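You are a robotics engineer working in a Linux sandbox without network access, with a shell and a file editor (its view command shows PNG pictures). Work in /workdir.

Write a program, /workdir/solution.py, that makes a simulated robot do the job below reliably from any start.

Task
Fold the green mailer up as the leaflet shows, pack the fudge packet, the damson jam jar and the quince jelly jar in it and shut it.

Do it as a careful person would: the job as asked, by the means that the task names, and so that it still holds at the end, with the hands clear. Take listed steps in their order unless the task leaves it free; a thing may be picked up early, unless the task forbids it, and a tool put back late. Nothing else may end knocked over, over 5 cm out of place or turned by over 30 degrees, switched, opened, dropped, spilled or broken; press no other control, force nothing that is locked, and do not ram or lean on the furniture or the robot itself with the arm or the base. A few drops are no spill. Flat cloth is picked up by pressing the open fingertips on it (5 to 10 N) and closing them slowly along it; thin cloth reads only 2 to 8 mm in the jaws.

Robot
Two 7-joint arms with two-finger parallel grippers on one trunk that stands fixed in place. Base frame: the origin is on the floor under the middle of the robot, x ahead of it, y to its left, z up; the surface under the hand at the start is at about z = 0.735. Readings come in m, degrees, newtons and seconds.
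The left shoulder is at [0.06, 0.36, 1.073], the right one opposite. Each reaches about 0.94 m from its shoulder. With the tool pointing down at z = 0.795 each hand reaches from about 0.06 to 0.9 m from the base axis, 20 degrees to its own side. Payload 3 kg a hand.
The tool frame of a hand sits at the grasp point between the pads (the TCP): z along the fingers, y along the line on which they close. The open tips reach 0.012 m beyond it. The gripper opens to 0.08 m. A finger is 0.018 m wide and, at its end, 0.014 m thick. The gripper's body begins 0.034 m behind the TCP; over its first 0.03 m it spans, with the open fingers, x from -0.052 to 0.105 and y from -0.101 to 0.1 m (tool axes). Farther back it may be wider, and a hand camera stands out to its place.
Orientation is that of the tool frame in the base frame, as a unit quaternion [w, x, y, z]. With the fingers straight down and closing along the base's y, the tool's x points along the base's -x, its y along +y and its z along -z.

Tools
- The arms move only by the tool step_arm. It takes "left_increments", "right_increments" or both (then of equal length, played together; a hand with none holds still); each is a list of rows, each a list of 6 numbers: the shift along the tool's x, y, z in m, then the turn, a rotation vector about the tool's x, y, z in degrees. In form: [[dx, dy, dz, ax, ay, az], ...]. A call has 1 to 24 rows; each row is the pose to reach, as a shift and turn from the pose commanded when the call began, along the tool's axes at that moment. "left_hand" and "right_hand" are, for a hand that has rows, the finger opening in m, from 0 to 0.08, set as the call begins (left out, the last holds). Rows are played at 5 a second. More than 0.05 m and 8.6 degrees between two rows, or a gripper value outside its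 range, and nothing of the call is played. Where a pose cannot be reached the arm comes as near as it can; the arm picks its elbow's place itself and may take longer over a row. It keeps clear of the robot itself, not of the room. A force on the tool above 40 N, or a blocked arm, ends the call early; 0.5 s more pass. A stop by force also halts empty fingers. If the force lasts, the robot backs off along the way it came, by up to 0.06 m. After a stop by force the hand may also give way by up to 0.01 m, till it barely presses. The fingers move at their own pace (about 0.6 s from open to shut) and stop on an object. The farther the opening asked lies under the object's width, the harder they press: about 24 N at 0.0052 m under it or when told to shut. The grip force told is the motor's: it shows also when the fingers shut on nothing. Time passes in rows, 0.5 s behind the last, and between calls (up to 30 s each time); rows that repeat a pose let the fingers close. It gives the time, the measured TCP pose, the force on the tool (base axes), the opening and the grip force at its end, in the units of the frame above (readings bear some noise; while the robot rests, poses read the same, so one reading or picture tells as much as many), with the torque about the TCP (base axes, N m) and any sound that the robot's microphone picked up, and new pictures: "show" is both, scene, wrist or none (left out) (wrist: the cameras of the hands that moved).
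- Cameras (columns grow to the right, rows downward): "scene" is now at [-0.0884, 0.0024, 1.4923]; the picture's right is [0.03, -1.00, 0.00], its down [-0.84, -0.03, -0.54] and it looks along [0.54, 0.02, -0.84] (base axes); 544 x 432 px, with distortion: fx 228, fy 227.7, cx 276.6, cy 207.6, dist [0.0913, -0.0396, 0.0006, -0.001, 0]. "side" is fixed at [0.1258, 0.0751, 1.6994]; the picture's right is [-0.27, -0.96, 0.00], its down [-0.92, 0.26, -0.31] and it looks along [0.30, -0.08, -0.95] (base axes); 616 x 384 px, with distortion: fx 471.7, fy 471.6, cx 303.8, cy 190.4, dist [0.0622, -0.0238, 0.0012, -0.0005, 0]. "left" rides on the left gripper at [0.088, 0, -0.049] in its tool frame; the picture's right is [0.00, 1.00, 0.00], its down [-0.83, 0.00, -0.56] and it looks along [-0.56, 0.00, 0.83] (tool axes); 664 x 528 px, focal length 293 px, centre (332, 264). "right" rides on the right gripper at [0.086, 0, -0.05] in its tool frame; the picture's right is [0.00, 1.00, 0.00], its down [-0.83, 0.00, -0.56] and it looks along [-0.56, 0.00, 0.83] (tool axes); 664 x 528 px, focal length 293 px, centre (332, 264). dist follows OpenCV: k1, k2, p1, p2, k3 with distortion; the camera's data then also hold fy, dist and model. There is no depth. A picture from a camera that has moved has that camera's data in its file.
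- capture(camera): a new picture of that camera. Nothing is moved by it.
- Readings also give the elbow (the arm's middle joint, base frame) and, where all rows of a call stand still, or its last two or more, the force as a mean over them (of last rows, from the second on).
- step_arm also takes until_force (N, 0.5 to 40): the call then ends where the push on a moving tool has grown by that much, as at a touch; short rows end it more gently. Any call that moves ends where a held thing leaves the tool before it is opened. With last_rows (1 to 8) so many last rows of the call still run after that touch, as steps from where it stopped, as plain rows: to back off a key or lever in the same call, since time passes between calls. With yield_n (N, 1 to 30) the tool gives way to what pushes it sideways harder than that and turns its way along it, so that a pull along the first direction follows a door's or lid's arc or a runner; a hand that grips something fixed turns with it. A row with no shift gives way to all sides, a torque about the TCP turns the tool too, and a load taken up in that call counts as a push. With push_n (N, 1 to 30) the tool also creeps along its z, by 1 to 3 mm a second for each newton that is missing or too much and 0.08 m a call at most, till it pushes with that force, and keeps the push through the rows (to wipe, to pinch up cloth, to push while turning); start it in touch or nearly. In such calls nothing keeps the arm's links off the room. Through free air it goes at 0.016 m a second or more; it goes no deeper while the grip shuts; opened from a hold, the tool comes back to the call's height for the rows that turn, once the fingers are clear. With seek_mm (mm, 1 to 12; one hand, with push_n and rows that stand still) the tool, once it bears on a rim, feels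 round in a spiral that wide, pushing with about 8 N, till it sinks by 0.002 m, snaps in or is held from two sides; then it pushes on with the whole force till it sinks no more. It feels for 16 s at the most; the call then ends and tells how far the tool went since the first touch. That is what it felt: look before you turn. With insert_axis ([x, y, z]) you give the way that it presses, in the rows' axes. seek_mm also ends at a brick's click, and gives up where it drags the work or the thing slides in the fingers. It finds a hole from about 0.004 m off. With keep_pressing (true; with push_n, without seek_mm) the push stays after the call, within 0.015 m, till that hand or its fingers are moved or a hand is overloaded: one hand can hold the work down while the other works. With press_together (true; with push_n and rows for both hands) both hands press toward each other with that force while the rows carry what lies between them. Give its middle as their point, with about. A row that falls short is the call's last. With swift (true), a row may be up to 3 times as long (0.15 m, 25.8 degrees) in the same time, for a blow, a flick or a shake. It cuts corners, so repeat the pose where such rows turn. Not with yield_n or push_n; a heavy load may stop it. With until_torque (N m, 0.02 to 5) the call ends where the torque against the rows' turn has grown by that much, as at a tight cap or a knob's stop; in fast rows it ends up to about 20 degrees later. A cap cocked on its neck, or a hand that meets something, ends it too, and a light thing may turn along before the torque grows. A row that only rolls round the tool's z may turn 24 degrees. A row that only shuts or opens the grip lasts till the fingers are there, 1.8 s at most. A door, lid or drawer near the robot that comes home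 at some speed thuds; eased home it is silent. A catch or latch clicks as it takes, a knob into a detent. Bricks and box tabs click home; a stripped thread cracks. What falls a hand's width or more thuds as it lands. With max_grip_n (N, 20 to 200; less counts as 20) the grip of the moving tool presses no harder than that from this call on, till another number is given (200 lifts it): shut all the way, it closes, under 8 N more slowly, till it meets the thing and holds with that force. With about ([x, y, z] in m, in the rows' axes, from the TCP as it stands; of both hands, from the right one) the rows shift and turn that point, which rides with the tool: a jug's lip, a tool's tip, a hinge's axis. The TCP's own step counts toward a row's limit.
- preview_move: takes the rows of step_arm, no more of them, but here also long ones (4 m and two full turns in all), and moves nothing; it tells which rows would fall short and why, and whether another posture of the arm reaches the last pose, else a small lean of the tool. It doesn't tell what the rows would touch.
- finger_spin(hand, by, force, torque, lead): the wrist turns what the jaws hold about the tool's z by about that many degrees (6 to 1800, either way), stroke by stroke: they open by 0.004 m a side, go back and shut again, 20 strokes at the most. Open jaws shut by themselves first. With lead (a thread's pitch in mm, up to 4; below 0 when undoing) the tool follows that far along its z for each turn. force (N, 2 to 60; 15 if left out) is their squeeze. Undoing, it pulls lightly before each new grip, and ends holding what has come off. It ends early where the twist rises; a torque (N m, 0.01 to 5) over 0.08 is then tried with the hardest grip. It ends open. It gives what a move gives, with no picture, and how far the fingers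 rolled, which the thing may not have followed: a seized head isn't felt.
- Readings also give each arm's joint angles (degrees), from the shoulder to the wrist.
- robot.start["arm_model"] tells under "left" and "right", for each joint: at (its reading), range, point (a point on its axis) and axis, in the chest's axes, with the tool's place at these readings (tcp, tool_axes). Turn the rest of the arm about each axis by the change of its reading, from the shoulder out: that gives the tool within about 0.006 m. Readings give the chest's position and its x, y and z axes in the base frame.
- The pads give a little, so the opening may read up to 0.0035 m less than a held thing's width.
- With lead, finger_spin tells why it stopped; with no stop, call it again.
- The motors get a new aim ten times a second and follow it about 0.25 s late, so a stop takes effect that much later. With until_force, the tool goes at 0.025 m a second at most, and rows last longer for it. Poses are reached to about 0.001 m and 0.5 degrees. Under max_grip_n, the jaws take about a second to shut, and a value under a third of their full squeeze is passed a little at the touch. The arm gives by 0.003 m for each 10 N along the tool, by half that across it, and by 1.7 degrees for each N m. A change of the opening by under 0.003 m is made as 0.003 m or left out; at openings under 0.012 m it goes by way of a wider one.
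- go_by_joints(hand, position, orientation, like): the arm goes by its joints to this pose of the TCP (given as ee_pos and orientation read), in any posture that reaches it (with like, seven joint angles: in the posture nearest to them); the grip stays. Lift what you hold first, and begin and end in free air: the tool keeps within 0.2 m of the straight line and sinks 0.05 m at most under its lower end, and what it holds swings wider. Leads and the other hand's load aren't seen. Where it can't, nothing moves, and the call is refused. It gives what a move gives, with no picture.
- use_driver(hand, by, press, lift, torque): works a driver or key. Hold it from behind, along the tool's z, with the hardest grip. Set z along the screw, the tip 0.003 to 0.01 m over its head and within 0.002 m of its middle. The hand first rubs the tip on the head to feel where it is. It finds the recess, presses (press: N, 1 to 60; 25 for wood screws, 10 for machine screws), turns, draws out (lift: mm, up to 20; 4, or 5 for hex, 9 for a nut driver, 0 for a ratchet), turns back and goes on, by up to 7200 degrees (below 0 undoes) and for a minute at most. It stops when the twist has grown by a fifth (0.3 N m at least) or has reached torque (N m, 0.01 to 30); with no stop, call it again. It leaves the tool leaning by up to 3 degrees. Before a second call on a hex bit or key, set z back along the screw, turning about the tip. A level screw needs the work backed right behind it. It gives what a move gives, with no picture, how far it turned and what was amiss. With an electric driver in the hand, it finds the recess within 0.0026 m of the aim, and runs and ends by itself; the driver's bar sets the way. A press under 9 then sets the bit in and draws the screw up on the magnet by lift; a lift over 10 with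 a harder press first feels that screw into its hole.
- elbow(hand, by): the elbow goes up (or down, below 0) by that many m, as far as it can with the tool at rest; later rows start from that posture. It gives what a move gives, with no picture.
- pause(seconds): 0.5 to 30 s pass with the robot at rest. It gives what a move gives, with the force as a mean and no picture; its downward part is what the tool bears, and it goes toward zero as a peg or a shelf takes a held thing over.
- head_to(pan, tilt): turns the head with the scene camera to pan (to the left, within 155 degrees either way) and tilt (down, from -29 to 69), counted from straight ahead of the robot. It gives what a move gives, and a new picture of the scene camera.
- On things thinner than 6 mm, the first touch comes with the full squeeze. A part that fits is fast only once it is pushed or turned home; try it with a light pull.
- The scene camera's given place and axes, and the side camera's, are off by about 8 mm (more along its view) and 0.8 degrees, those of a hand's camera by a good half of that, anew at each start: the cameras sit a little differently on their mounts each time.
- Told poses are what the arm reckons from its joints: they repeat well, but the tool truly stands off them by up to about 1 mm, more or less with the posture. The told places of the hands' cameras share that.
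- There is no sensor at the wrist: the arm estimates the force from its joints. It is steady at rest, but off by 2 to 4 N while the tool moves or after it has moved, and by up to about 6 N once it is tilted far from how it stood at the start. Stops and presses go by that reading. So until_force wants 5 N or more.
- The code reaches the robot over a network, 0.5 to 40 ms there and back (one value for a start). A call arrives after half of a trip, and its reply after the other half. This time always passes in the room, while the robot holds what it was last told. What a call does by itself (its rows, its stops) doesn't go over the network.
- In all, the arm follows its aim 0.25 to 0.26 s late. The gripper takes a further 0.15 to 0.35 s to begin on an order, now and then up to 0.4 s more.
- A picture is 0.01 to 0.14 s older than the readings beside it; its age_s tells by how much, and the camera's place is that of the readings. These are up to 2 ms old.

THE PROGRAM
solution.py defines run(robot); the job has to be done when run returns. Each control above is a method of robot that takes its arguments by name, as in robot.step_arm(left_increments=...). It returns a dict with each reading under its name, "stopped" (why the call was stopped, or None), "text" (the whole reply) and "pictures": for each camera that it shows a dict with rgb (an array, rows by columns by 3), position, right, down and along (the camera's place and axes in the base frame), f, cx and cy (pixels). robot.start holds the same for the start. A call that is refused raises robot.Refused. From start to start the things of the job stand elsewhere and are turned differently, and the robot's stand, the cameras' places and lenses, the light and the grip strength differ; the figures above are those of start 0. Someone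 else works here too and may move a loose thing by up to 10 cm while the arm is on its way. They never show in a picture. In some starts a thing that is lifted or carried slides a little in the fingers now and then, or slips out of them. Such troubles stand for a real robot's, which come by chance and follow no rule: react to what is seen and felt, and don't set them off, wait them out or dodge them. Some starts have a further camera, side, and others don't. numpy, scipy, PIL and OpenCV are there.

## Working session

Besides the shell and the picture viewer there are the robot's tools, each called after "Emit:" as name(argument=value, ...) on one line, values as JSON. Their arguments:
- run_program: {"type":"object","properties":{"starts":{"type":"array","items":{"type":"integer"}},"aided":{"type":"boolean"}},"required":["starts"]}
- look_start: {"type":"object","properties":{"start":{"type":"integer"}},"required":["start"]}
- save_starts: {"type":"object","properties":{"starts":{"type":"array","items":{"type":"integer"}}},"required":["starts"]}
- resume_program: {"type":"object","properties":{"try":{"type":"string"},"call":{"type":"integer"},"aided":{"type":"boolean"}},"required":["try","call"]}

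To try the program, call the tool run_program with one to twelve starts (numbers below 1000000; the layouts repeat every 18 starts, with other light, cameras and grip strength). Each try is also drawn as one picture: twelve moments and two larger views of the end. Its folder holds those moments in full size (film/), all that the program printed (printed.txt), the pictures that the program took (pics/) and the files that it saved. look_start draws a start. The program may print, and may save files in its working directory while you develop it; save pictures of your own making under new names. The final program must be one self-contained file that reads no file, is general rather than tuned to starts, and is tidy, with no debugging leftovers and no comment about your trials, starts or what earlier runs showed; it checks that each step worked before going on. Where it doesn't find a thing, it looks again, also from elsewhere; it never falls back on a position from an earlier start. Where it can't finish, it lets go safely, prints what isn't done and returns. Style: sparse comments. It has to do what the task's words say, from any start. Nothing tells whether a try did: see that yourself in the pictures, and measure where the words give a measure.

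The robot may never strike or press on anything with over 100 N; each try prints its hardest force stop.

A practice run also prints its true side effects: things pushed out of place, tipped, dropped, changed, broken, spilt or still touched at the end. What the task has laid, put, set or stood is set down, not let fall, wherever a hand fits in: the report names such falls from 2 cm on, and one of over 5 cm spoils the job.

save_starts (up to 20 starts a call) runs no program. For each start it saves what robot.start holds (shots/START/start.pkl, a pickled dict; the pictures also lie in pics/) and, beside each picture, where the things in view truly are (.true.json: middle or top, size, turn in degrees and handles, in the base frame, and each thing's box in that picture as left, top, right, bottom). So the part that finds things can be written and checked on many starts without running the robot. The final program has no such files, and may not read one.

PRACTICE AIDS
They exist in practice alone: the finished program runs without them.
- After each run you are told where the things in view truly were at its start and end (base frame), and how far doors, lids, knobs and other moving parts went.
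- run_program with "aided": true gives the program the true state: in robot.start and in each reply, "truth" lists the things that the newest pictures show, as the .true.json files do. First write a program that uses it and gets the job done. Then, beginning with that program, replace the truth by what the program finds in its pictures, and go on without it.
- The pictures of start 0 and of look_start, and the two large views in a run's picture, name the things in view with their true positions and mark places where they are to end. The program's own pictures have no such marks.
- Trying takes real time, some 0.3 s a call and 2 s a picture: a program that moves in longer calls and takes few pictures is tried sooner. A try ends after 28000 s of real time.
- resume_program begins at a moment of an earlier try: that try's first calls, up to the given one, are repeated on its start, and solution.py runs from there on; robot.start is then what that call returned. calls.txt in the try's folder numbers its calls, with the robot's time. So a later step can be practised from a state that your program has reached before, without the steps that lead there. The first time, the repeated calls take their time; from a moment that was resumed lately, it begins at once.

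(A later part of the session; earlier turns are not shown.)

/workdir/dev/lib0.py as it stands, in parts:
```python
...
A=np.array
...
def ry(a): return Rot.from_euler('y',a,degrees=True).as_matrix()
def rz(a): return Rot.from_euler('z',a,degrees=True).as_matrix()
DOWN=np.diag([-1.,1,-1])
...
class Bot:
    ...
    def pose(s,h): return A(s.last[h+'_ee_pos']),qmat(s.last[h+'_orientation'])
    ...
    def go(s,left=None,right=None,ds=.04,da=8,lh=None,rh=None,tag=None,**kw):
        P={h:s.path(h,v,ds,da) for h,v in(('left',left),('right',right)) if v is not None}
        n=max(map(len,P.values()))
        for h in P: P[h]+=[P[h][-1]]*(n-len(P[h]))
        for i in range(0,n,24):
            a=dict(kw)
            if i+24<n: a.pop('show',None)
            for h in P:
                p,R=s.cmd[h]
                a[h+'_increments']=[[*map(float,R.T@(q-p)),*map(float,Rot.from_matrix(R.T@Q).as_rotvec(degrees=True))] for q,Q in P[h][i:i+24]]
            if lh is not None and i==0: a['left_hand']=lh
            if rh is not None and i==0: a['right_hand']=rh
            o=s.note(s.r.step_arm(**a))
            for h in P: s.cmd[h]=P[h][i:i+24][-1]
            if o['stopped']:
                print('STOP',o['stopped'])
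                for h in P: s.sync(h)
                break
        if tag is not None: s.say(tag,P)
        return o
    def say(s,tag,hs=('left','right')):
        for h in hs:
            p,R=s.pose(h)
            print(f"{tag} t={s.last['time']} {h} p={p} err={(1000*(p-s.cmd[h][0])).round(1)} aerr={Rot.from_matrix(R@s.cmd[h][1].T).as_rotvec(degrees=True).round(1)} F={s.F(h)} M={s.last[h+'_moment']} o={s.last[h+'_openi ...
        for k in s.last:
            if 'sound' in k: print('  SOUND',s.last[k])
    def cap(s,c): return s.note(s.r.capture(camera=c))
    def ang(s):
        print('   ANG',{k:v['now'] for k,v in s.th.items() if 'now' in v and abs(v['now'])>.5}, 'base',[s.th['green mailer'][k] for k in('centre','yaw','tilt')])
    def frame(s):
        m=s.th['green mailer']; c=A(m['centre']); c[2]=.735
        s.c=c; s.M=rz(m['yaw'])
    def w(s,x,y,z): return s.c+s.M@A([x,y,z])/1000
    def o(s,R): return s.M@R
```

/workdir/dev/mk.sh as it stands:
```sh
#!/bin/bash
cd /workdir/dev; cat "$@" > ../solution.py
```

View /tmp/a.png

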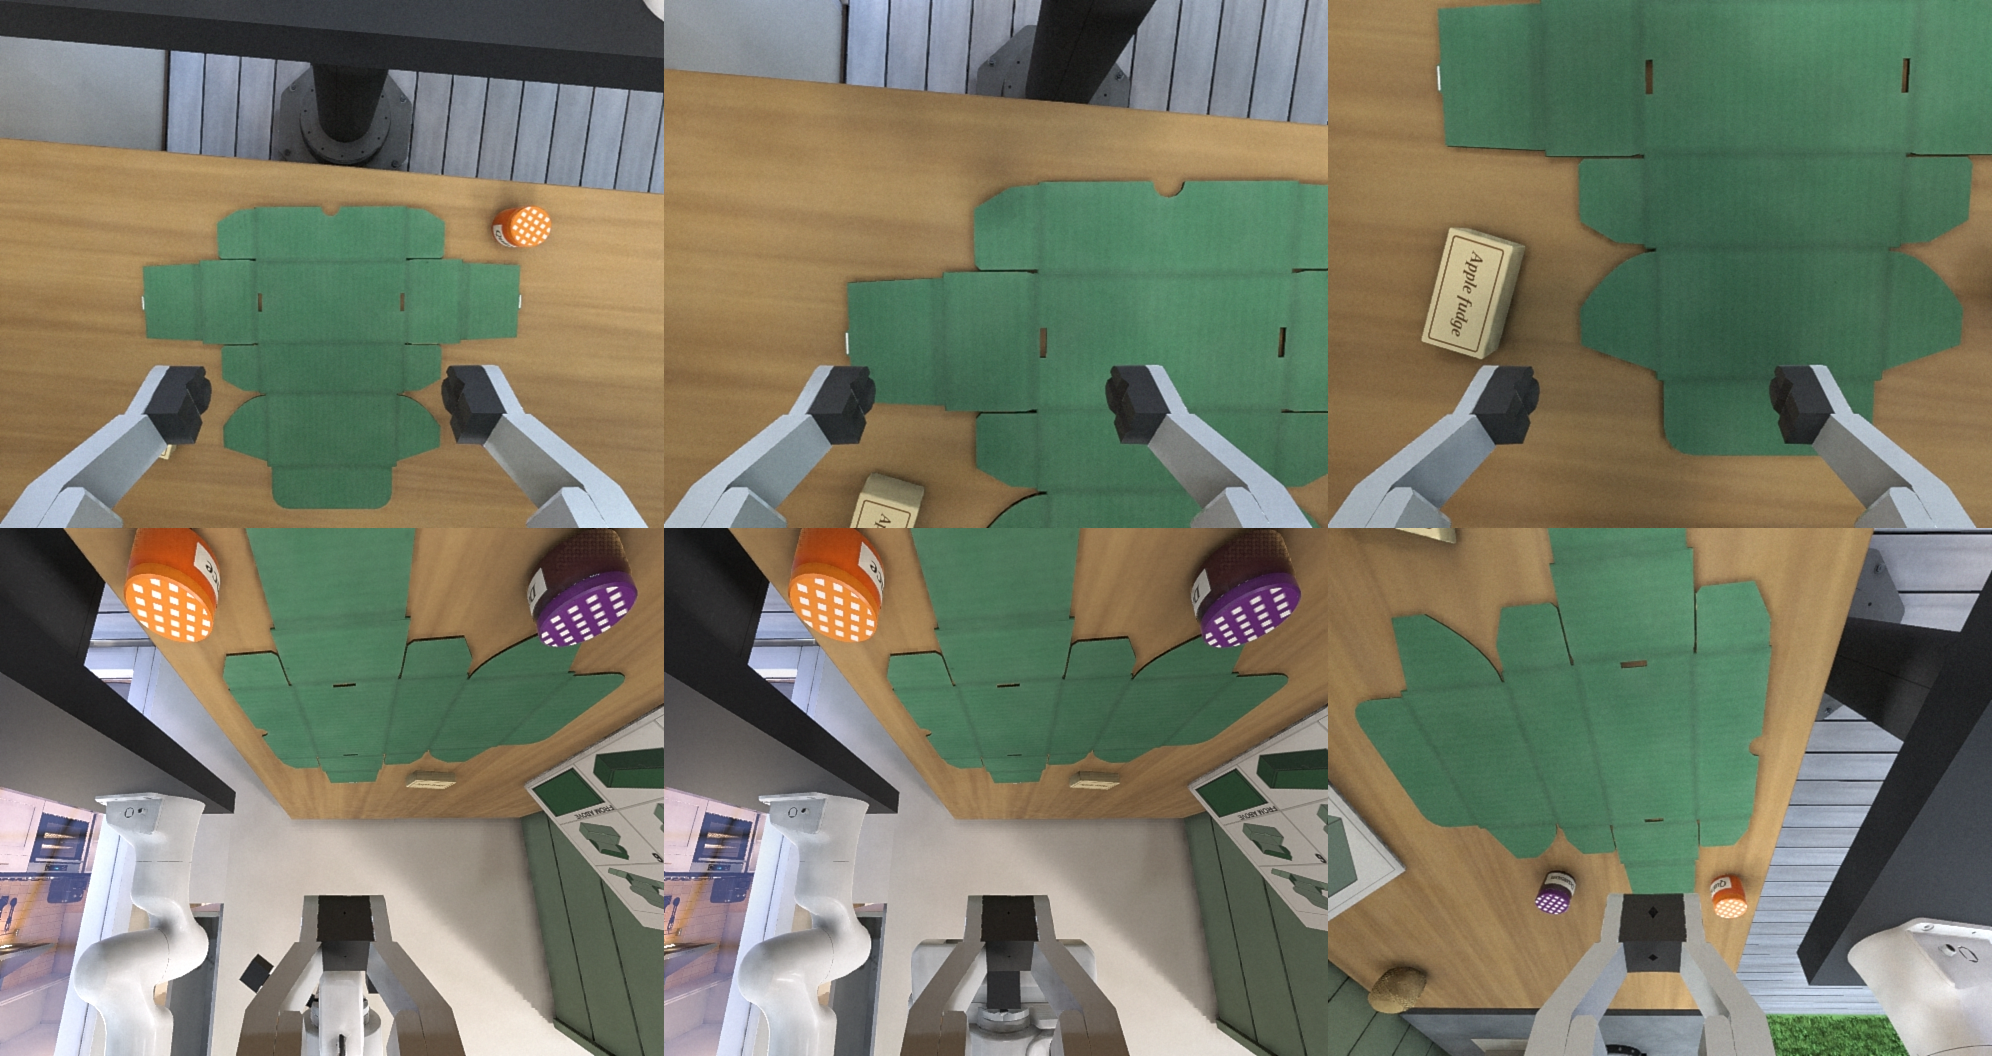

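View /workdir/runs/002_start2/film.png

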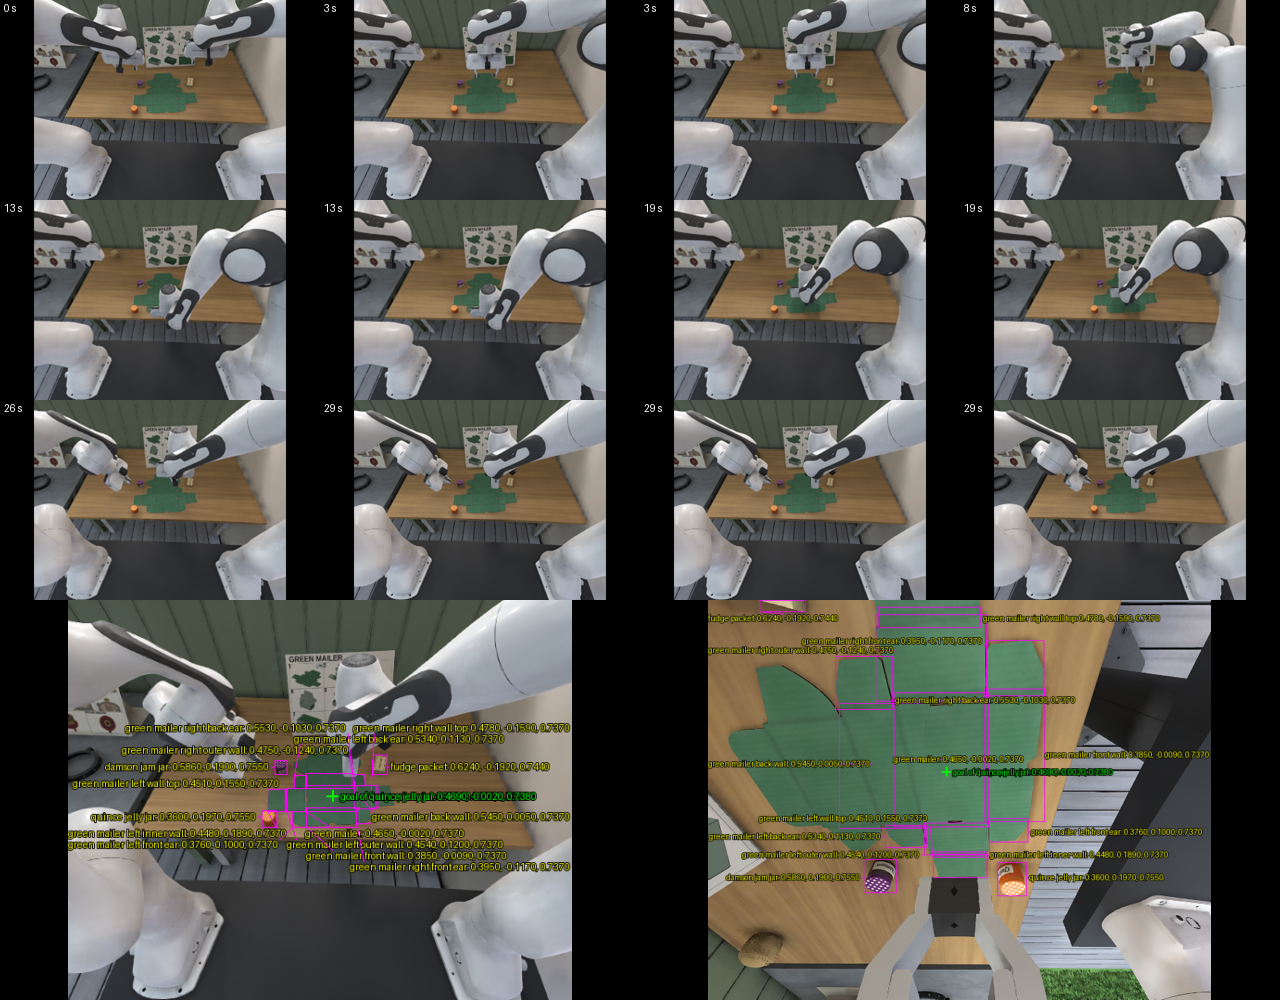

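```bash
cd /workdir/dev; cat > rect.py <<'E'
import json,cv2,numpy as np,sys
from lib0 import *
def load(f):
    c=json.load(open(f+'.json')); c['bgr']=cv2.imread(f+'.png'); return c
def proj(c,P):
    d=P-A(c['position']); x=d@A(c['right']); y=d@A(c['down']); z=d@A(c['along'])
    x=x/z;y=y/z
    if 'dist' in c:
        k1,k2,p1,p2,k3=c['dist']; r=x*x+y*y; g=1+k1*r+k2*r*r+k3*r**3
        x,y=x*g+2*p1*x*y+p2*(r+2*x*x),y*g+p1*(r+2*y*y)+2*p2*x*y
    return np.stack([c['cx']+c['f']*x,c['cy']+c.get('fy',c['f'])*y],-1)
if __name__=='__main__':
    c=load('../runs/002_start2/pics/001_right')
    s=3
    X,Y=np.meshgrid(np.arange(-240,240,1/s),np.arange(280,-130,-1/s))
    P=A([.464,-.002,.738])+np.stack([X,Y,0*X],-1)/1000@rz(-85).T
    uv=proj(c,P).astype(np.float32)
    im=cv2.remap(c['bgr'],uv[...,0],uv[...,1],cv2.INTER_CUBIC)
    for x in range(-240,240,20):
        cv2.line(im,((x+240)*s,0),((x+240)*s,20),(0,0,0));cv2.putText(im,str(x),((x+240)*s,35),0,.45,(0,0,0))
        for y in range(-120,280,20): cv2.circle(im,((x+240)*s,(280-y)*s),1,(0,0,255),-1)
    for y in range(-120,280,20): cv2.putText(im,str(y),(0,(280-y)*s),0,.45,(0,0,0))
    cv2.imwrite('/tmp/a.png',im)
E
python3 rect.py
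cat > e2.py <<'E'
def arc(b,r0,r1,a0,a1,n,x=0):
    return [(b.w(x,-49-r*np.cos(np.radians(a))-9,1.5+r*np.sin(np.radians(a))+12),None) for r,a in zip(np.linspace(r0,r1,n),np.linspace(a0,a1,n))]
def run(robot):
    b=Bot(robot); b.frame()
    D=rz(90)@DOWN
    b.go(left=[((.45,.20,.98),rz(-90)@DOWN@ry(-55))],right=[((.45,-.05,.95),DOWN)],show='wrist',tag='lookhand',lh=.08,rh=0)
    b.go(left=[((.45,.20,.98),None)],right=[((.45,-.05,.95),rz(90)@DOWN)],show='wrist',tag='lookhand',lh=.08,rh=.08)
    b.go(left=[((.45,.20,.98),None)],right=[((.45,-.05,.95),rz(-90)@DOWN)],show='wrist',tag='lookhand',lh=.08,rh=0)
    b.go(left=[(b.w(-190,0,120),b.o(DOWN)),(b.w(-190,0,18),None)],right=[(b.w(50,-125,100),b.o(D)),(b.w(50,-125,17),None)],lh=0,rh=0,tag='above')
    b.go(left=[(b.w(-190,0,10),None)],ds=.0005,until_force=5,tag='card')
    b.go(left=[b.cmd['left']]*6,push_n=8,keep_pressing=True,tag='hold')
    b.go(right=[(b.w(50,-125,8),None)],ds=.0005,until_force=5,tag='table')
    z=(b.pose('right')[0][2]-.735)*1000
    b.go(right=[(b.w(50,-123,z+.5),None)],tag='near')
    b.go(right=[(b.w(50,-120,z+.5),None)],ds=.0005,tag='touch')
    b.go(right=[(b.w(50,-119,z+.5),None)],ds=.0005,tag='touch')
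    b.go(right=[(b.w(50,-117,z+5),None)],ds=.0005,tag='lift',show='both'); b.ang()
    b.go(right=[(b.w(50,-113,z+15),None)],ds=.001,tag='lift',show='both'); b.ang()
    b.go(right=[(b.w(50,-105,z+25),None)],ds=.001,tag='lift',show='both'); b.ang()
E
./mk.sh lib0.py e2.py
```

```text
(no output)
```

View /tmp/a.png

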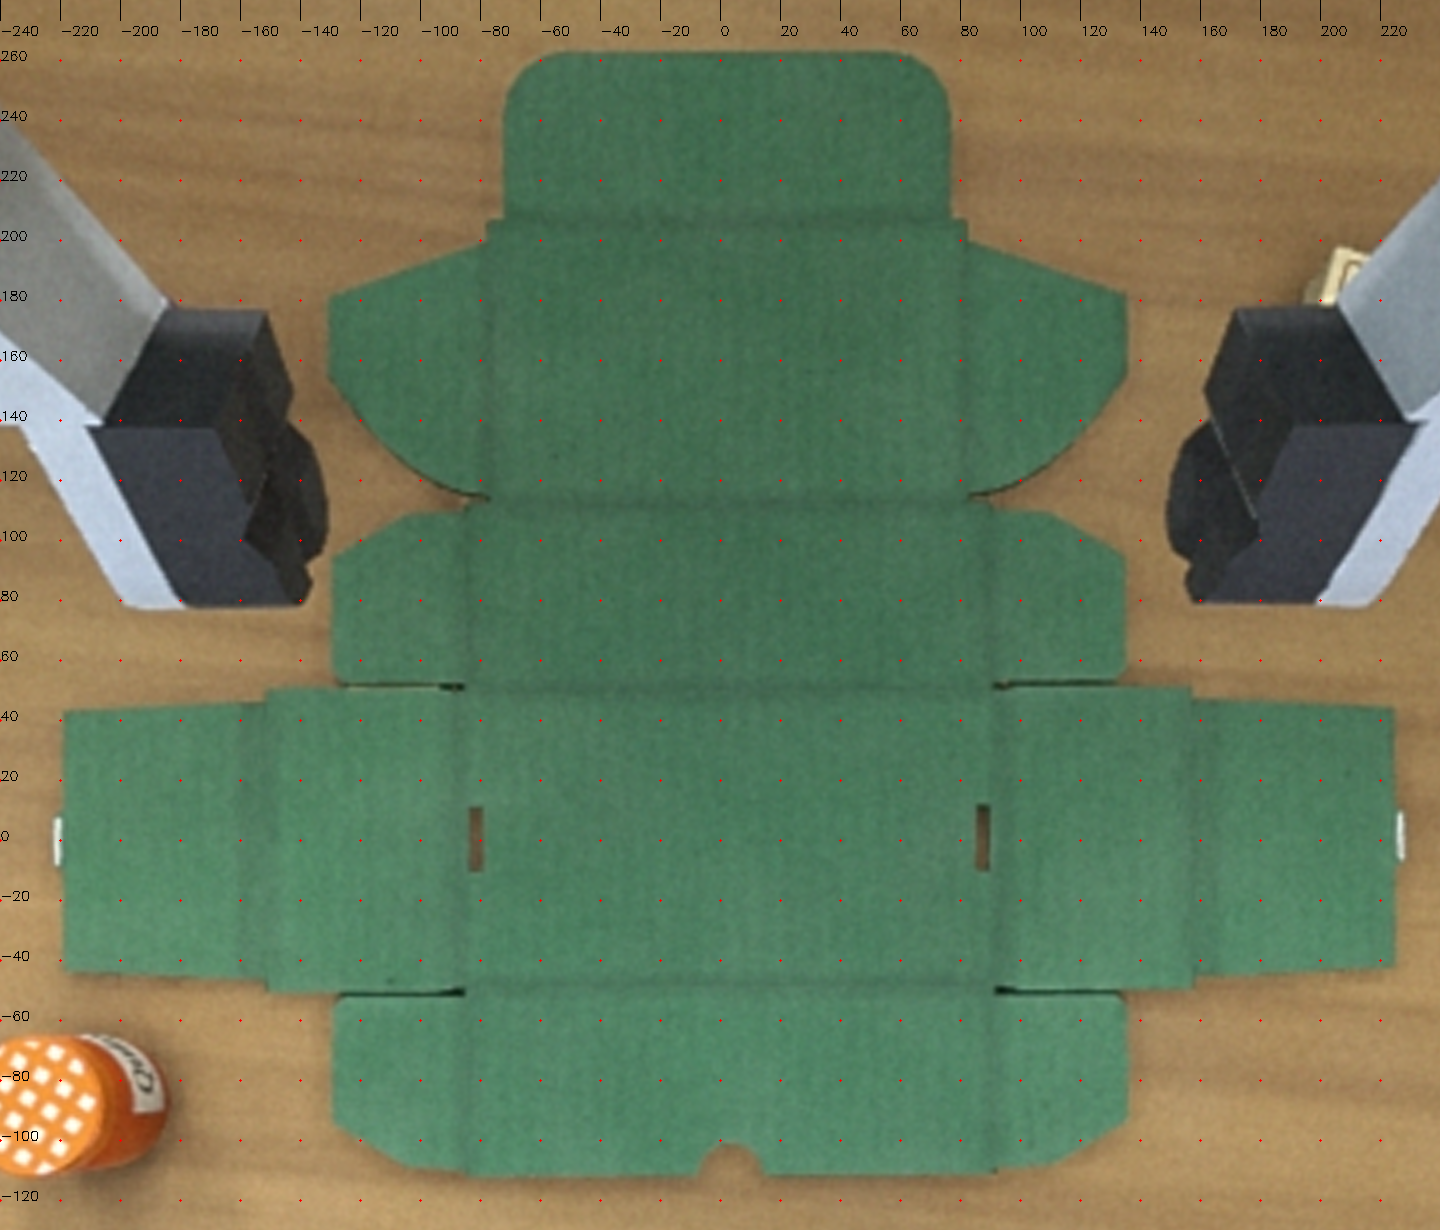

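Emit:
run_program(starts=[2], aided=true)

```text
start 2: the program ran to its end; ended at 36 s after 13 calls; force stops 0; side effects: treat box left inner is still touched; picture: runs/003_start2/film.png
truly, at the start (base frame, m): green mailer middle [0.464, -0.002, 0.736], turned -85.0 degrees; fudge packet middle [0.624, -0.192, 0.744], turned -12.0 degrees; green mailer inside top [0.468, -0.002, 0.738], turned -85.0 degrees; damson jam jar middle [0.586, 0.19, 0.755], turned -38.0 degrees; quince jelly jar middle [0.36, 0.197, 0.755], turned 64.0 degrees; green mailer left inner wall middle [0.448, 0.188, 0.736], turned to -0.0 degrees (shut 90.0, open 0.0); green mailer left wall top middle [0.451, 0.155, 0.736], turned to -0.0 degrees (shut 90.0, open 0.0); green mailer left outer wall middle [0.454, 0.12, 0.736], turned to -0.0 degrees (shut 90.0, open 0.0); green mailer left back ear middle [0.534, 0.113, 0.736], turned to 0.0 degrees (shut 90.0, open 0.0); green mailer right inner wall middle [0.481, -0.193, 0.736], turned to -0.0 degrees (shut 90.0, open 0.0); green mailer right wall top middle [0.478, -0.159, 0.736], turned to -0.0 degrees (shut 90.0, open 0.0); green mailer left front ear middle [0.376, 0.099, 0.736], turned to -0.0 degrees (shut 90.0, open 0.0); green mailer right outer wall middle [0.475, -0.124, 0.736], turned to -0.0 degrees (shut 90.0, open 0.0); green mailer right back ear middle [0.553, -0.104, 0.736], turned to 0.0 degrees (shut 90.0, open 0.0); green mailer left lid wing middle [0.614, 0.114, 0.736], turned to 0.0 degrees (shut 90.0, open 0.0); green mailer right front ear middle [0.395, -0.118, 0.736], turned to -0.0 degrees (shut 90.0, open 0.0)
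truly, at the end (base frame, m): green mailer middle [0.467, -0.002, 0.737], turned -84.0 degrees; fudge packet middle [0.624, -0.192, 0.744], turned -12.0 degrees; green mailer inside top [0.471, -0.002, 0.738], turned -84.0 degrees; damson jam jar middle [0.586, 0.19, 0.755], turned -38.0 degrees; quince jelly jar middle [0.36, 0.197, 0.755], turned 64.0 degrees; green mailer left inner wall middle [0.448, 0.188, 0.736], turned to 0.0 degrees (shut 90.0, open 0.0); green mailer left wall top middle [0.452, 0.154, 0.736], turned to -0.0 degrees (shut 90.0, open 0.0); green mailer front wall middle [0.387, -0.01, 0.737], turned to 0.0 degrees (shut 90.0, open 0.0); green mailer left outer wall middle [0.455, 0.12, 0.737], turned to -0.0 degrees (shut 90.0, open 0.0); green mailer right front ear middle [0.399, -0.118, 0.737], turned to 0.0 degrees (shut 90.0, open 0.0); green mailer left front ear middle [0.378, 0.098, 0.737], turned to 0.0 degrees (shut 90.0, open 0.0); green mailer left back ear middle [0.535, 0.114, 0.737], turned to 0.0 degrees (shut 90.0, open 0.0); green mailer right outer wall middle [0.479, -0.124, 0.737], turned to -0.0 degrees (shut 90.0, open 0.0); green mailer right wall top middle [0.483, -0.159, 0.737], turned to 0.0 degrees (shut 90.0, open 0.0); green mailer left lid wing middle [0.615, 0.116, 0.737], turned to 0.0 degrees (shut 90.0, open 0.0); green mailer right inner wall middle [0.486, -0.192, 0.737], turned to 0.0 degrees (shut 90.0, open 0.0)
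truly, parts that move: green mailer left inner wall turns from 90 (shut) to 0 (open) degrees: -0 at the start, -0 to -0 on the way, 0 at the end; green mailer left wall top turns from 90 (shut) to 0 (open) degrees: -0 at the start, -0 to -0 on the way, -0 at the end; green mailer left outer wall turns from 90 (shut) to 0 (open) degrees: -0 at the start, -0 to -0 on the way, -0 at the end; green mailer left back ear turns from 90 (shut) to 0 (open) degrees: 0 at the start, 0 to 0 on the way, 0 at the end; green mailer right inner wall turns from 90 (shut) to 0 (open) degrees: -0 at the start, -0 to -0 on the way, 0 at the end; green mailer right wall top turns from 90 (shut) to 0 (open) degrees: -0 at the start, -0 to -0 on the way, 0 at the end; green mailer left front ear turns from 90 (shut) to 0 (open) degrees: -0 at the start, -0 to -0 on the way, 0 at the end; green mailer right outer wall turns from 90 (shut) to 0 (open) degrees: -0 at the start, -0 to -0 on the way, -0 at the end
 92.6]
above t=17.1 left p=[0.4473 0.1868 0.7531] err=[-0.1 -0.5  0.1] aerr=[-0.3 -0.   0.2] F=[-1.2  0.7  0.9] M=[-0.06, -0.1, 0.03] o=0.0 g=28.6 q=[41.2, 24.7, -11.1, 147.1, 30.0, 9.7, -83.3]
above t=17.1 right p=[ 0.3435 -0.0625  0.7518] err=[-0.3  0.2 -0.2] aerr=[ 0.  -0.1  0. ] F=[1.3 1.1 0.1] M=[-0.04, 0.07, 0.03] o=0.0 g=29.8 q=[102.8, 35.5, -43.4, 144.0, 71.0, 24.8, -9.1]
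STOP stopped in row 7 (left hand): the force on the tool changed by as much as was asked; the commanded pose now lies on the row's line, as far along as the tool got
card t=19.1 left p=[0.4472 0.1866 0.7507] err=[0. 0. 0.] aerr=[0. 0. 0.] F=[-0.7  0.1  1.3] M=[0.03, -0.05, 0.02] o=0.0 g=28.0 q=[40.8, 25.2, -10.6, 146.9, 30.3, 9.4, -83.5]
hold t=20.8 left p=[0.4473 0.1866 0.7506] err=[ 0.1  0.  -0.1] aerr=[0. 0. 0.] F=[-3.   1.   9.7] M=[0.07, -0.03, 0.02] o=0.0 g=28.0 q=[40.7, 25.2, -10.6, 146.9, 30.2, 9.3, -83.5]
STOP stopped in row 14 (right hand): the force on the tool changed by as much as was asked; the commanded pose now lies on the row's line, as far along as the tool got
table t=24.2 right p=[ 0.3428 -0.0626  0.7474] err=[0. 0. 0.] aerr=[0. 0. 0.] F=[1.  1.  0.6] M=[0.04, 0.02, 0.07] o=0.0 g=29.6 q=[102.0, 36.1, -42.4, 143.6, 72.0, 24.6, -9.8]
near t=25.0 right p=[ 0.3463 -0.0621  0.7475] err=[ 0.5  0.4 -0.4] aerr=[0. 0. 0.] F=[0.8 0.8 0.6] M=[0.02, 0.09, 0.08] o=0.0 g=29.4 q=[101.6, 36.3, -42.5, 143.2, 71.7, 24.8, -9.8]
touch t=26.7 right p=[ 0.3493 -0.062   0.7477] err=[ 0.5  0.3 -0.2] aerr=[0. 0. 0.] F=[-0.8  1.1  0.4] M=[-0.14, 0.0, 0.01] o=0.0 g=29.2 q=[101.3, 36.5, -42.6, 142.9, 71.4, 25.0, -9.9]
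touch t=27.6 right p=[ 0.35   -0.062   0.7476] err=[ 0.2  0.2 -0.3] aerr=[0. 0. 0.] F=[-0.7  0.6  0.9] M=[-0.11, 0.02, 0.01] o=0.0 g=29.5 q=[101.2, 36.5, -42.6, 142.8, 71.4, 25.1, -9.9]
lift t=30.2 right p=[ 0.3519 -0.0621  0.752 ] err=[ 0.1 -0.1 -0.4] aerr=[0. 0. 0.] F=[-0.2  0.6  0.4] M=[0.05, -0.16, -0.04] o=0.0 g=29.3 q=[101.5, 35.9, -43.4, 143.1, 70.2, 25.3, -9.2]
   ANG {} base [[0.467, -0.002, 0.737], -84.0, 0]
lift t=32.9 right p=[ 0.3565 -0.0618  0.7625] err=[ 0.7 -0.1  0.1] aerr=[0. 0. 0.] F=[0.6 0.  0.8] M=[0.03, 0.04, -0.05] o=0.0 g=29.7 q=[102.5, 34.6, -45.4, 143.5, 67.3, 25.9, -7.5]
   ANG {} base [[0.467, -0.002, 0.737], -84.0, 0]
lift t=36.1 right p=[ 0.3641 -0.0606  0.7722] err=[ 0.3  0.4 -0.2] aerr=[0. 0. 0.] F=[0.8 0.5 0.4] M=[-0.14, 0.03, -0.09] o=0.0 g=29.4 q=[103.1, 33.6, -47.5, 143.4, 64.5, 26.8, -6.0]
   ANG {} base [[0.467, -0.002, 0.737], -84.0, 0]
```

```bash
cd /workdir/runs/003_start2/pics; ls | tr '\n' ' '; python3 -c "
import cv2,numpy as np,glob
L=[cv2.imread(f) for f in sorted(glob.glob('*_left.png'))[1:4]]
L=[cv2.resize(x[200:528,170:500],None,fx=2,fy=2,interpolation=cv2.INTER_CUBIC) for x in L]
cv2.imwrite('/tmp/a.png',np.hstack(L))"
```

```text
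000_left.json 000_left.png 000_right.json 000_right.png 000_scene.json 000_scene.png 000_side.json 000_side.png 001_left.json 001_left.png 001_right.json 001_right.png 002_left.json 002_left.png 002_right.json 002_right.png 004_left.json 004_left.png 004_right.json 004_right.png 015_right.json 015_right.png 015_scene.json 015_scene.png 016_right.json 016_right.png 016_scene.json 016_scene.png 017_right.json 017_right.png 017_scene.json 017_scene.png 
```

View /tmp/a.png

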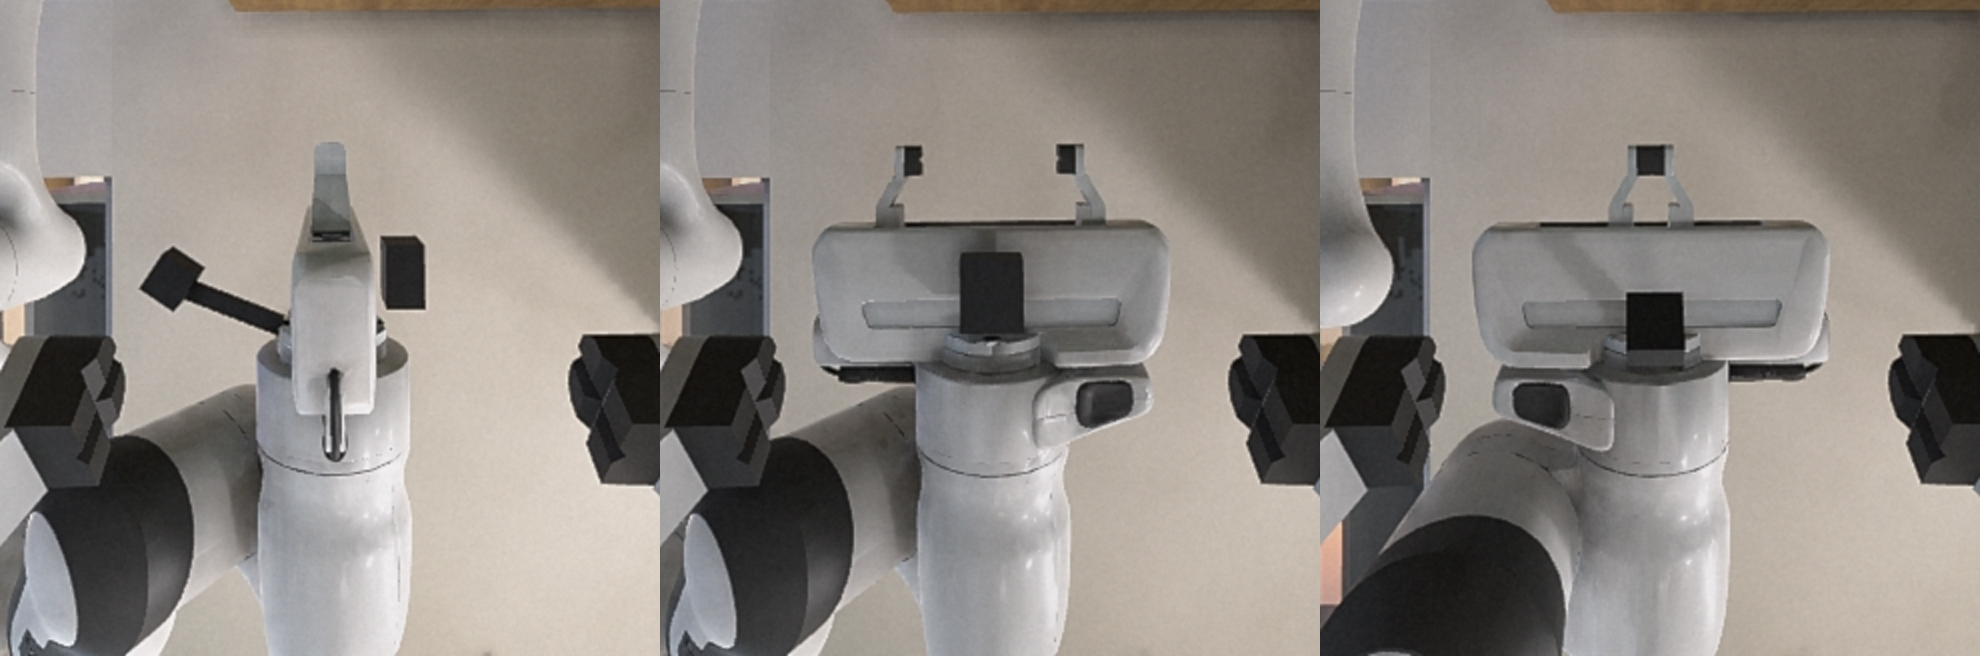

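```bash
cd /workdir/dev; cat >> lib0.py <<'E'
    def look(s,*cams):
        for k in s.th:
            if 'now' in s.th[k]: s.th[k]['old']=True
        for c in cams or ('side',): s.cap(c)
        print('   ANG',{k:(str(v['now'])+('?' if v.get('old') else '')) for k,v in s.th.items() if 'now' in v and abs(v['now'])>.5}, 'base',[s.th['green mailer'][k] for k in('centre','yaw','tilt')])
E
sed -i "s/print(f\"{tag} t=.*/print(f\"{tag} t={s.last['time']} {h[0]} p={(s.M.T@(p-s.c)*1000).round(1)} err={(1000*s.M.T@(p-s.cmd[h][0])).round(1)} F={(s.M.T@s.F(h)).round(1)} o={s.last[h+'_opening']} q={np.round(s.last[h+'_joint angles']).astype(int)}\")/; s/print('STOP',o\['stopped'\])/print('STOP',o['stopped'][:90])/" lib0.py
cat > e3.py <<'E'
def run(robot):
    b=Bot(robot); b.frame()
    D=rz(90)@DOWN
    b.go(left=[(b.w(0,150,150),b.o(D)),(b.w(0,150,18),None)],right=[(b.w(30,-125,150),b.o(D)),(b.w(30,-125,17),None)],lh=0.08,rh=0,tag='above')
    b.go(left=[(b.w(0,150,10),None)],ds=.0005,until_force=5,tag='card')
    p=b.cmd['left'][0]
    for d in (1,2,3,4): b.go(left=[(p-[0,0,d/1000],None)]*2,tag='press%d'%d)
    b.go(right=[(b.w(30,-125,8),None)],ds=.0005,until_force=5,tag='table')
    z=(b.pose('right')[0][2]-.735)*1000
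    b.go(right=[(b.w(30,-123,z+.5),None)],tag='near')
    for y in (-122,-121,-120,-119): b.go(right=[(b.w(30,y,z+.5),None)],ds=.0005,tag='touch')
    b.go(right=[(b.w(30,-118,z+5),None)],ds=.0005,tag='lift'); b.look('right','side')
    b.go(right=[(b.w(30,-114,z+15),None)],ds=.001,tag='lift'); b.look('right','side')
E
./mk.sh lib0.py e3.py; cat > last.sh <<'E'
#!/bin/bash
d=$(ls -d /workdir/runs/* | tail -1); echo $d; cat $d/printed.txt
E
chmod +x last.sh
```

```text
(no output)
```

Emit:
run_program(starts=[2], aided=true)

```text
start 2: the program ran to its end; ended at 22 s after 18 calls; force stops 0; side effects: treat box lid is still touched; picture: runs/004_start2/film.png
truly, at the start (base frame, m): green mailer middle [0.464, -0.002, 0.736], turned -85.0 degrees; fudge packet middle [0.624, -0.192, 0.744], turned -12.0 degrees; green mailer inside top [0.468, -0.002, 0.738], turned -85.0 degrees; damson jam jar middle [0.586, 0.19, 0.755], turned -38.0 degrees; quince jelly jar middle [0.36, 0.197, 0.755], turned 64.0 degrees; green mailer left inner wall middle [0.448, 0.188, 0.736], turned to -0.0 degrees (shut 90.0, open 0.0); green mailer left wall top middle [0.451, 0.155, 0.736], turned to -0.0 degrees (shut 90.0, open 0.0); green mailer left outer wall middle [0.454, 0.12, 0.736], turned to -0.0 degrees (shut 90.0, open 0.0); green mailer left back ear middle [0.534, 0.113, 0.736], turned to 0.0 degrees (shut 90.0, open 0.0); green mailer right inner wall middle [0.481, -0.193, 0.736], turned to -0.0 degrees (shut 90.0, open 0.0); green mailer right wall top middle [0.478, -0.159, 0.736], turned to -0.0 degrees (shut 90.0, open 0.0); green mailer left front ear middle [0.376, 0.099, 0.736], turned to -0.0 degrees (shut 90.0, open 0.0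); green mailer right outer wall middle [0.475, -0.124, 0.736], turned to -0.0 degrees (shut 90.0, open 0.0); green mailer right back ear middle [0.553, -0.104, 0.736], turned to 0.0 degrees (shut 90.0, open 0.0); green mailer left lid wing middle [0.614, 0.114, 0.736], turned to 0.0 degrees (shut 90.0, open 0.0); green mailer right front ear middle [0.395, -0.118, 0.736], turned to -0.0 degrees (shut 90.0, open 0.0)
truly, at the end (base frame, m): green mailer middle [0.466, -0.002, 0.737], turned -85.0 degrees; fudge packet middle [0.624, -0.192, 0.744], turned -12.0 degrees; green mailer inside top [0.47, -0.002, 0.738], turned -85.0 degrees; damson jam jar middle [0.586, 0.19, 0.755], turned -38.0 degrees; quince jelly jar middle [0.36, 0.197, 0.755], turned 64.0 degrees; green mailer lid middle [0.625, 0.012, 0.736], turned to 0.0 degrees (shut 90.0, open 0.0); green mailer front wall middle [0.387, -0.01, 0.737], turned to -0.0 degrees (shut 90.0, open 0.0); green mailer back wall middle [0.547, 0.005, 0.736], turned to 0.0 degrees (shut 90.0, open 0.0); green mailer tuck flap middle [0.7, 0.019, 0.737], turned to 0.0 degrees (shut 90.0, open 0.0); green mailer right front ear middle [0.397, -0.118, 0.737], turned to 0.0 degrees (shut 90.0, open 0.0); green mailer right lid wing middle [0.634, -0.09, 0.737], turned to 0.0 degrees (shut 90.0, open 0.0); green mailer left lid wing middle [0.616, 0.114, 0.737], turned to 0.0 degrees (shut 90.0, open 0.0); green mailer right back ear middle [0.555, -0.104, 0.737], turned to 0.0 degrees (shut 90.0, open 0.0); green mailer left back ear middle [0.535, 0.113, 0.737], turned to 0.0 degrees (shut 90.0, open 0.0); green mailer left front ear middle [0.378, 0.099, 0.737], turned to 0.0 degrees (shut 90.0, open 0.0); green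 mailer right outer wall middle [0.477, -0.124, 0.737], turned to 0.0 degrees (shut 90.0, open 0.0)
truly, parts that move: green mailer left inner wall turns from 90 (shut) to 0 (open) degrees: -0 at the start, -0 to -0 on the way, -0 at the end; green mailer left wall top turns from 90 (shut) to 0 (open) degrees: -0 at the start, -0 to -0 on the way, -0 at the end; green mailer left outer wall turns from 90 (shut) to 0 (open) degrees: -0 at the start, -0 to -0 on the way, -0 at the end; green mailer left back ear turns from 90 (shut) to 0 (open) degrees: 0 at the start, 0 to 0 on the way, 0 at the end; green mailer right inner wall turns from 90 (shut) to 0 (open) degrees: -0 at the start, -0 to -0 on the way, -0 at the end; green mailer right wall top turns from 90 (shut) to 0 (open) degrees: -0 at the start, -0 to -0 on the way, -0 at the end; green mailer left front ear turns from 90 (shut) to 0 (open) degrees: -0 at the start, -0 to -0 on the way, 0 at the end; green mailer right outer wall turns from 90 (shut) to 0 (open) degrees: -0 at the start, -0 to -0 on the way, 0 at the end
above t=2.9 l p=[  0.4 149.6  18. ] err=[ 0.4 -0.4  0. ] F=[-0.3  0.   0.7] o=0.08 q=[ 24  46   9 100 -12  34  45]
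above t=2.9 r p=[  30.3 -125.6   16.6] err=[ 0.3 -0.6 -0.4] F=[-0.6  0.4 -0.3] o=0.0 q=[ 35  25   8 148 -24   9  62]
STOP stopped in row 12 (left hand): the force on the tool changed by as much as was asked; the 
card t=5.8 l p=[  0.6 150.4  15.5] err=[0. 0. 0.] F=[ 0.3 -0.8  1.4] o=0.08 q=[ 24  47   9 100 -12  34  45]
press1 t=6.7 l p=[  0.6 150.5  15.4] err=[0.  0.1 0.9] F=[ 0.1 -0.8  3.5] o=0.08 q=[ 24  47   9 100 -12  34  45]
press2 t=7.6 l p=[  0.6 150.5  15.4] err=[0.  0.1 1.9] F=[-0.7 -1.8  5.6] o=0.08 q=[ 24  47   9 100 -12  34  45]
press3 t=8.5 l p=[  0.7 150.5  15.4] err=[0.1 0.1 2.9] F=[-1.4 -2.8  7.7] o=0.08 q=[ 24  47   9 100 -12  34  45]
press4 t=9.5 l p=[  0.7 150.5  15.3] err=[0.1 0.1 3.8] F=[-2.  -3.4  9.8] o=0.08 q=[ 24  47   9 100 -12  34  45]
STOP stopped in row 13 (right hand): the force on the tool changed by as much as was asked; the
table t=12.6 r p=[  30.9 -125.7   12.3] err=[0. 0. 0.] F=[-0.6 -0.   0.8] o=0.0 q=[ 36  25   8 147 -25   8  62]
near t=13.4 r p=[  29.3 -123.1   12.6] err=[-0.7 -0.1 -0.2] F=[-0.9 -0.2  0.5] o=0.0 q=[ 35  26   8 147 -24   9  62]
touch t=14.3 r p=[  29.5 -122.1   12.4] err=[-0.5 -0.1 -0.4] F=[-0.8  0.2  0.1] o=0.0 q=[ 35  26   8 147 -24   9  62]
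touch t=15.2 r p=[  29.6 -121.1   12.4] err=[-0.4 -0.1 -0.4] F=[-0.4 -0.3  0. ] o=0.0 q=[ 35  26   8 147 -24   9  62]
touch t=16.2 r p=[  29.6 -120.    12.1] err=[-0.4 -0.  -0.7] F=[-1.1  0.1 -0.3] o=0.0 q=[ 35  26   8 146 -24   9  61]
touch t=17.1 r p=[  29.7 -119.1   12.4] err=[-0.3 -0.1 -0.4] F=[-1.3 -0.1 -0.3] o=0.0 q=[ 35  26   8 146 -24   9  61]
lift t=19.6 r p=[  29.9 -118.6   17.5] err=[-0.1 -0.6  0.2] F=[-0.4  0.3  0.4] o=0.0 q=[ 34  25   9 147 -24  10  61]
   ANG {} base [[0.466, -0.002, 0.737], -85.0, 0]
lift t=22.4 r p=[  29.7 -114.3   27. ] err=[-0.3 -0.3 -0.3] F=[0.7 1.1 1.1] o=0.0 q=[ 32  23  10 147 -23  11  59]
   ANG {} base [[0.466, -0.002, 0.737], -85.0, 0]
```

```bash
/workdir/dev/last.sh | head -12
```

```text
/workdir/runs/004_start2
above t=2.9 l p=[  0.4 149.6  18. ] err=[ 0.4 -0.4  0. ] F=[-0.3  0.   0.7] o=0.08 q=[ 24  46   9 100 -12  34  45]
above t=2.9 r p=[  30.3 -125.6   16.6] err=[ 0.3 -0.6 -0.4] F=[-0.6  0.4 -0.3] o=0.0 q=[ 35  25   8 148 -24   9  62]
STOP stopped in row 12 (left hand): the force on the tool changed by as much as was asked; the 
card t=5.8 l p=[  0.6 150.4  15.5] err=[0. 0. 0.] F=[ 0.3 -0.8  1.4] o=0.08 q=[ 24  47   9 100 -12  34  45]
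press1 t=6.7 l p=[  0.6 150.5  15.4] err=[0.  0.1 0.9] F=[ 0.1 -0.8  3.5] o=0.08 q=[ 24  47   9 100 -12  34  45]
press2 t=7.6 l p=[  0.6 150.5  15.4] err=[0.  0.1 1.9] F=[-0.7 -1.8  5.6] o=0.08 q=[ 24  47   9 100 -12  34  45]
press3 t=8.5 l p=[  0.7 150.5  15.4] err=[0.1 0.1 2.9] F=[-1.4 -2.8  7.7] o=0.08 q=[ 24  47   9 100 -12  34  45]
press4 t=9.5 l p=[  0.7 150.5  15.3] err=[0.1 0.1 3.8] F=[-2.  -3.4  9.8] o=0.08 q=[ 24  47   9 100 -12  34  45]
STOP stopped in row 13 (right hand): the force on the tool changed by as much as was asked; the
table t=12.6 r p=[  30.9 -125.7   12.3] err=[0. 0. 0.] F=[-0.6 -0.   0.8] o=0.0 q=[ 36  25   8 147 -25   8  62]
near t=13.4 r p=[  29.3 -123.1   12.6] err=[-0.7 -0.1 -0.2] F=[-0.9 -0.2  0.5] o=0.0 q=[ 35  26   8 147 -24   9  62]
```

```bash
cd /workdir/dev; cat > e3.py <<'E'
def run(robot):
    b=Bot(robot); b.frame()
    D=rz(90)@DOWN
    b.go(left=[(b.w(0,150,150),b.o(D)),(b.w(0,150,18),None)],right=[(b.w(30,-125,150),b.o(D)),(b.w(30,-125,17),None)],lh=0.08,rh=0)
    b.go(left=[(b.w(0,150,10),None)],ds=.0005,until_force=5)
    p=b.cmd['left'][0]
    b.go(left=[(p-[0,0,.007],None)]*2,tag='press')
    b.go(right=[(b.w(30,-125,8),None)],ds=.0005,until_force=5,tag='table')
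    z=(b.pose('right')[0][2]-.735)*1000
    b.go(right=[(b.w(30,-122,z+.3),None)],tag='near')
    for y in (-120,-119,-118,-117,-116): b.go(right=[(b.w(30,y,z+.3),None)],ds=.0005,tag='touch')
    b.say('hold',['left'])
    b.go(right=[(b.w(30,-116,z+2),None)],ds=.0005,tag='lift'); b.look('right')
    b.go(right=[(b.w(30,-116,z+5),None)],ds=.0005,tag='lift'); b.look('right')
    b.go(right=[(b.w(30,-114,z+15),None)],ds=.001,tag='lift'); b.look('right','side')
E
./mk.sh lib0.py e3.py
```

```text
(no output)
```

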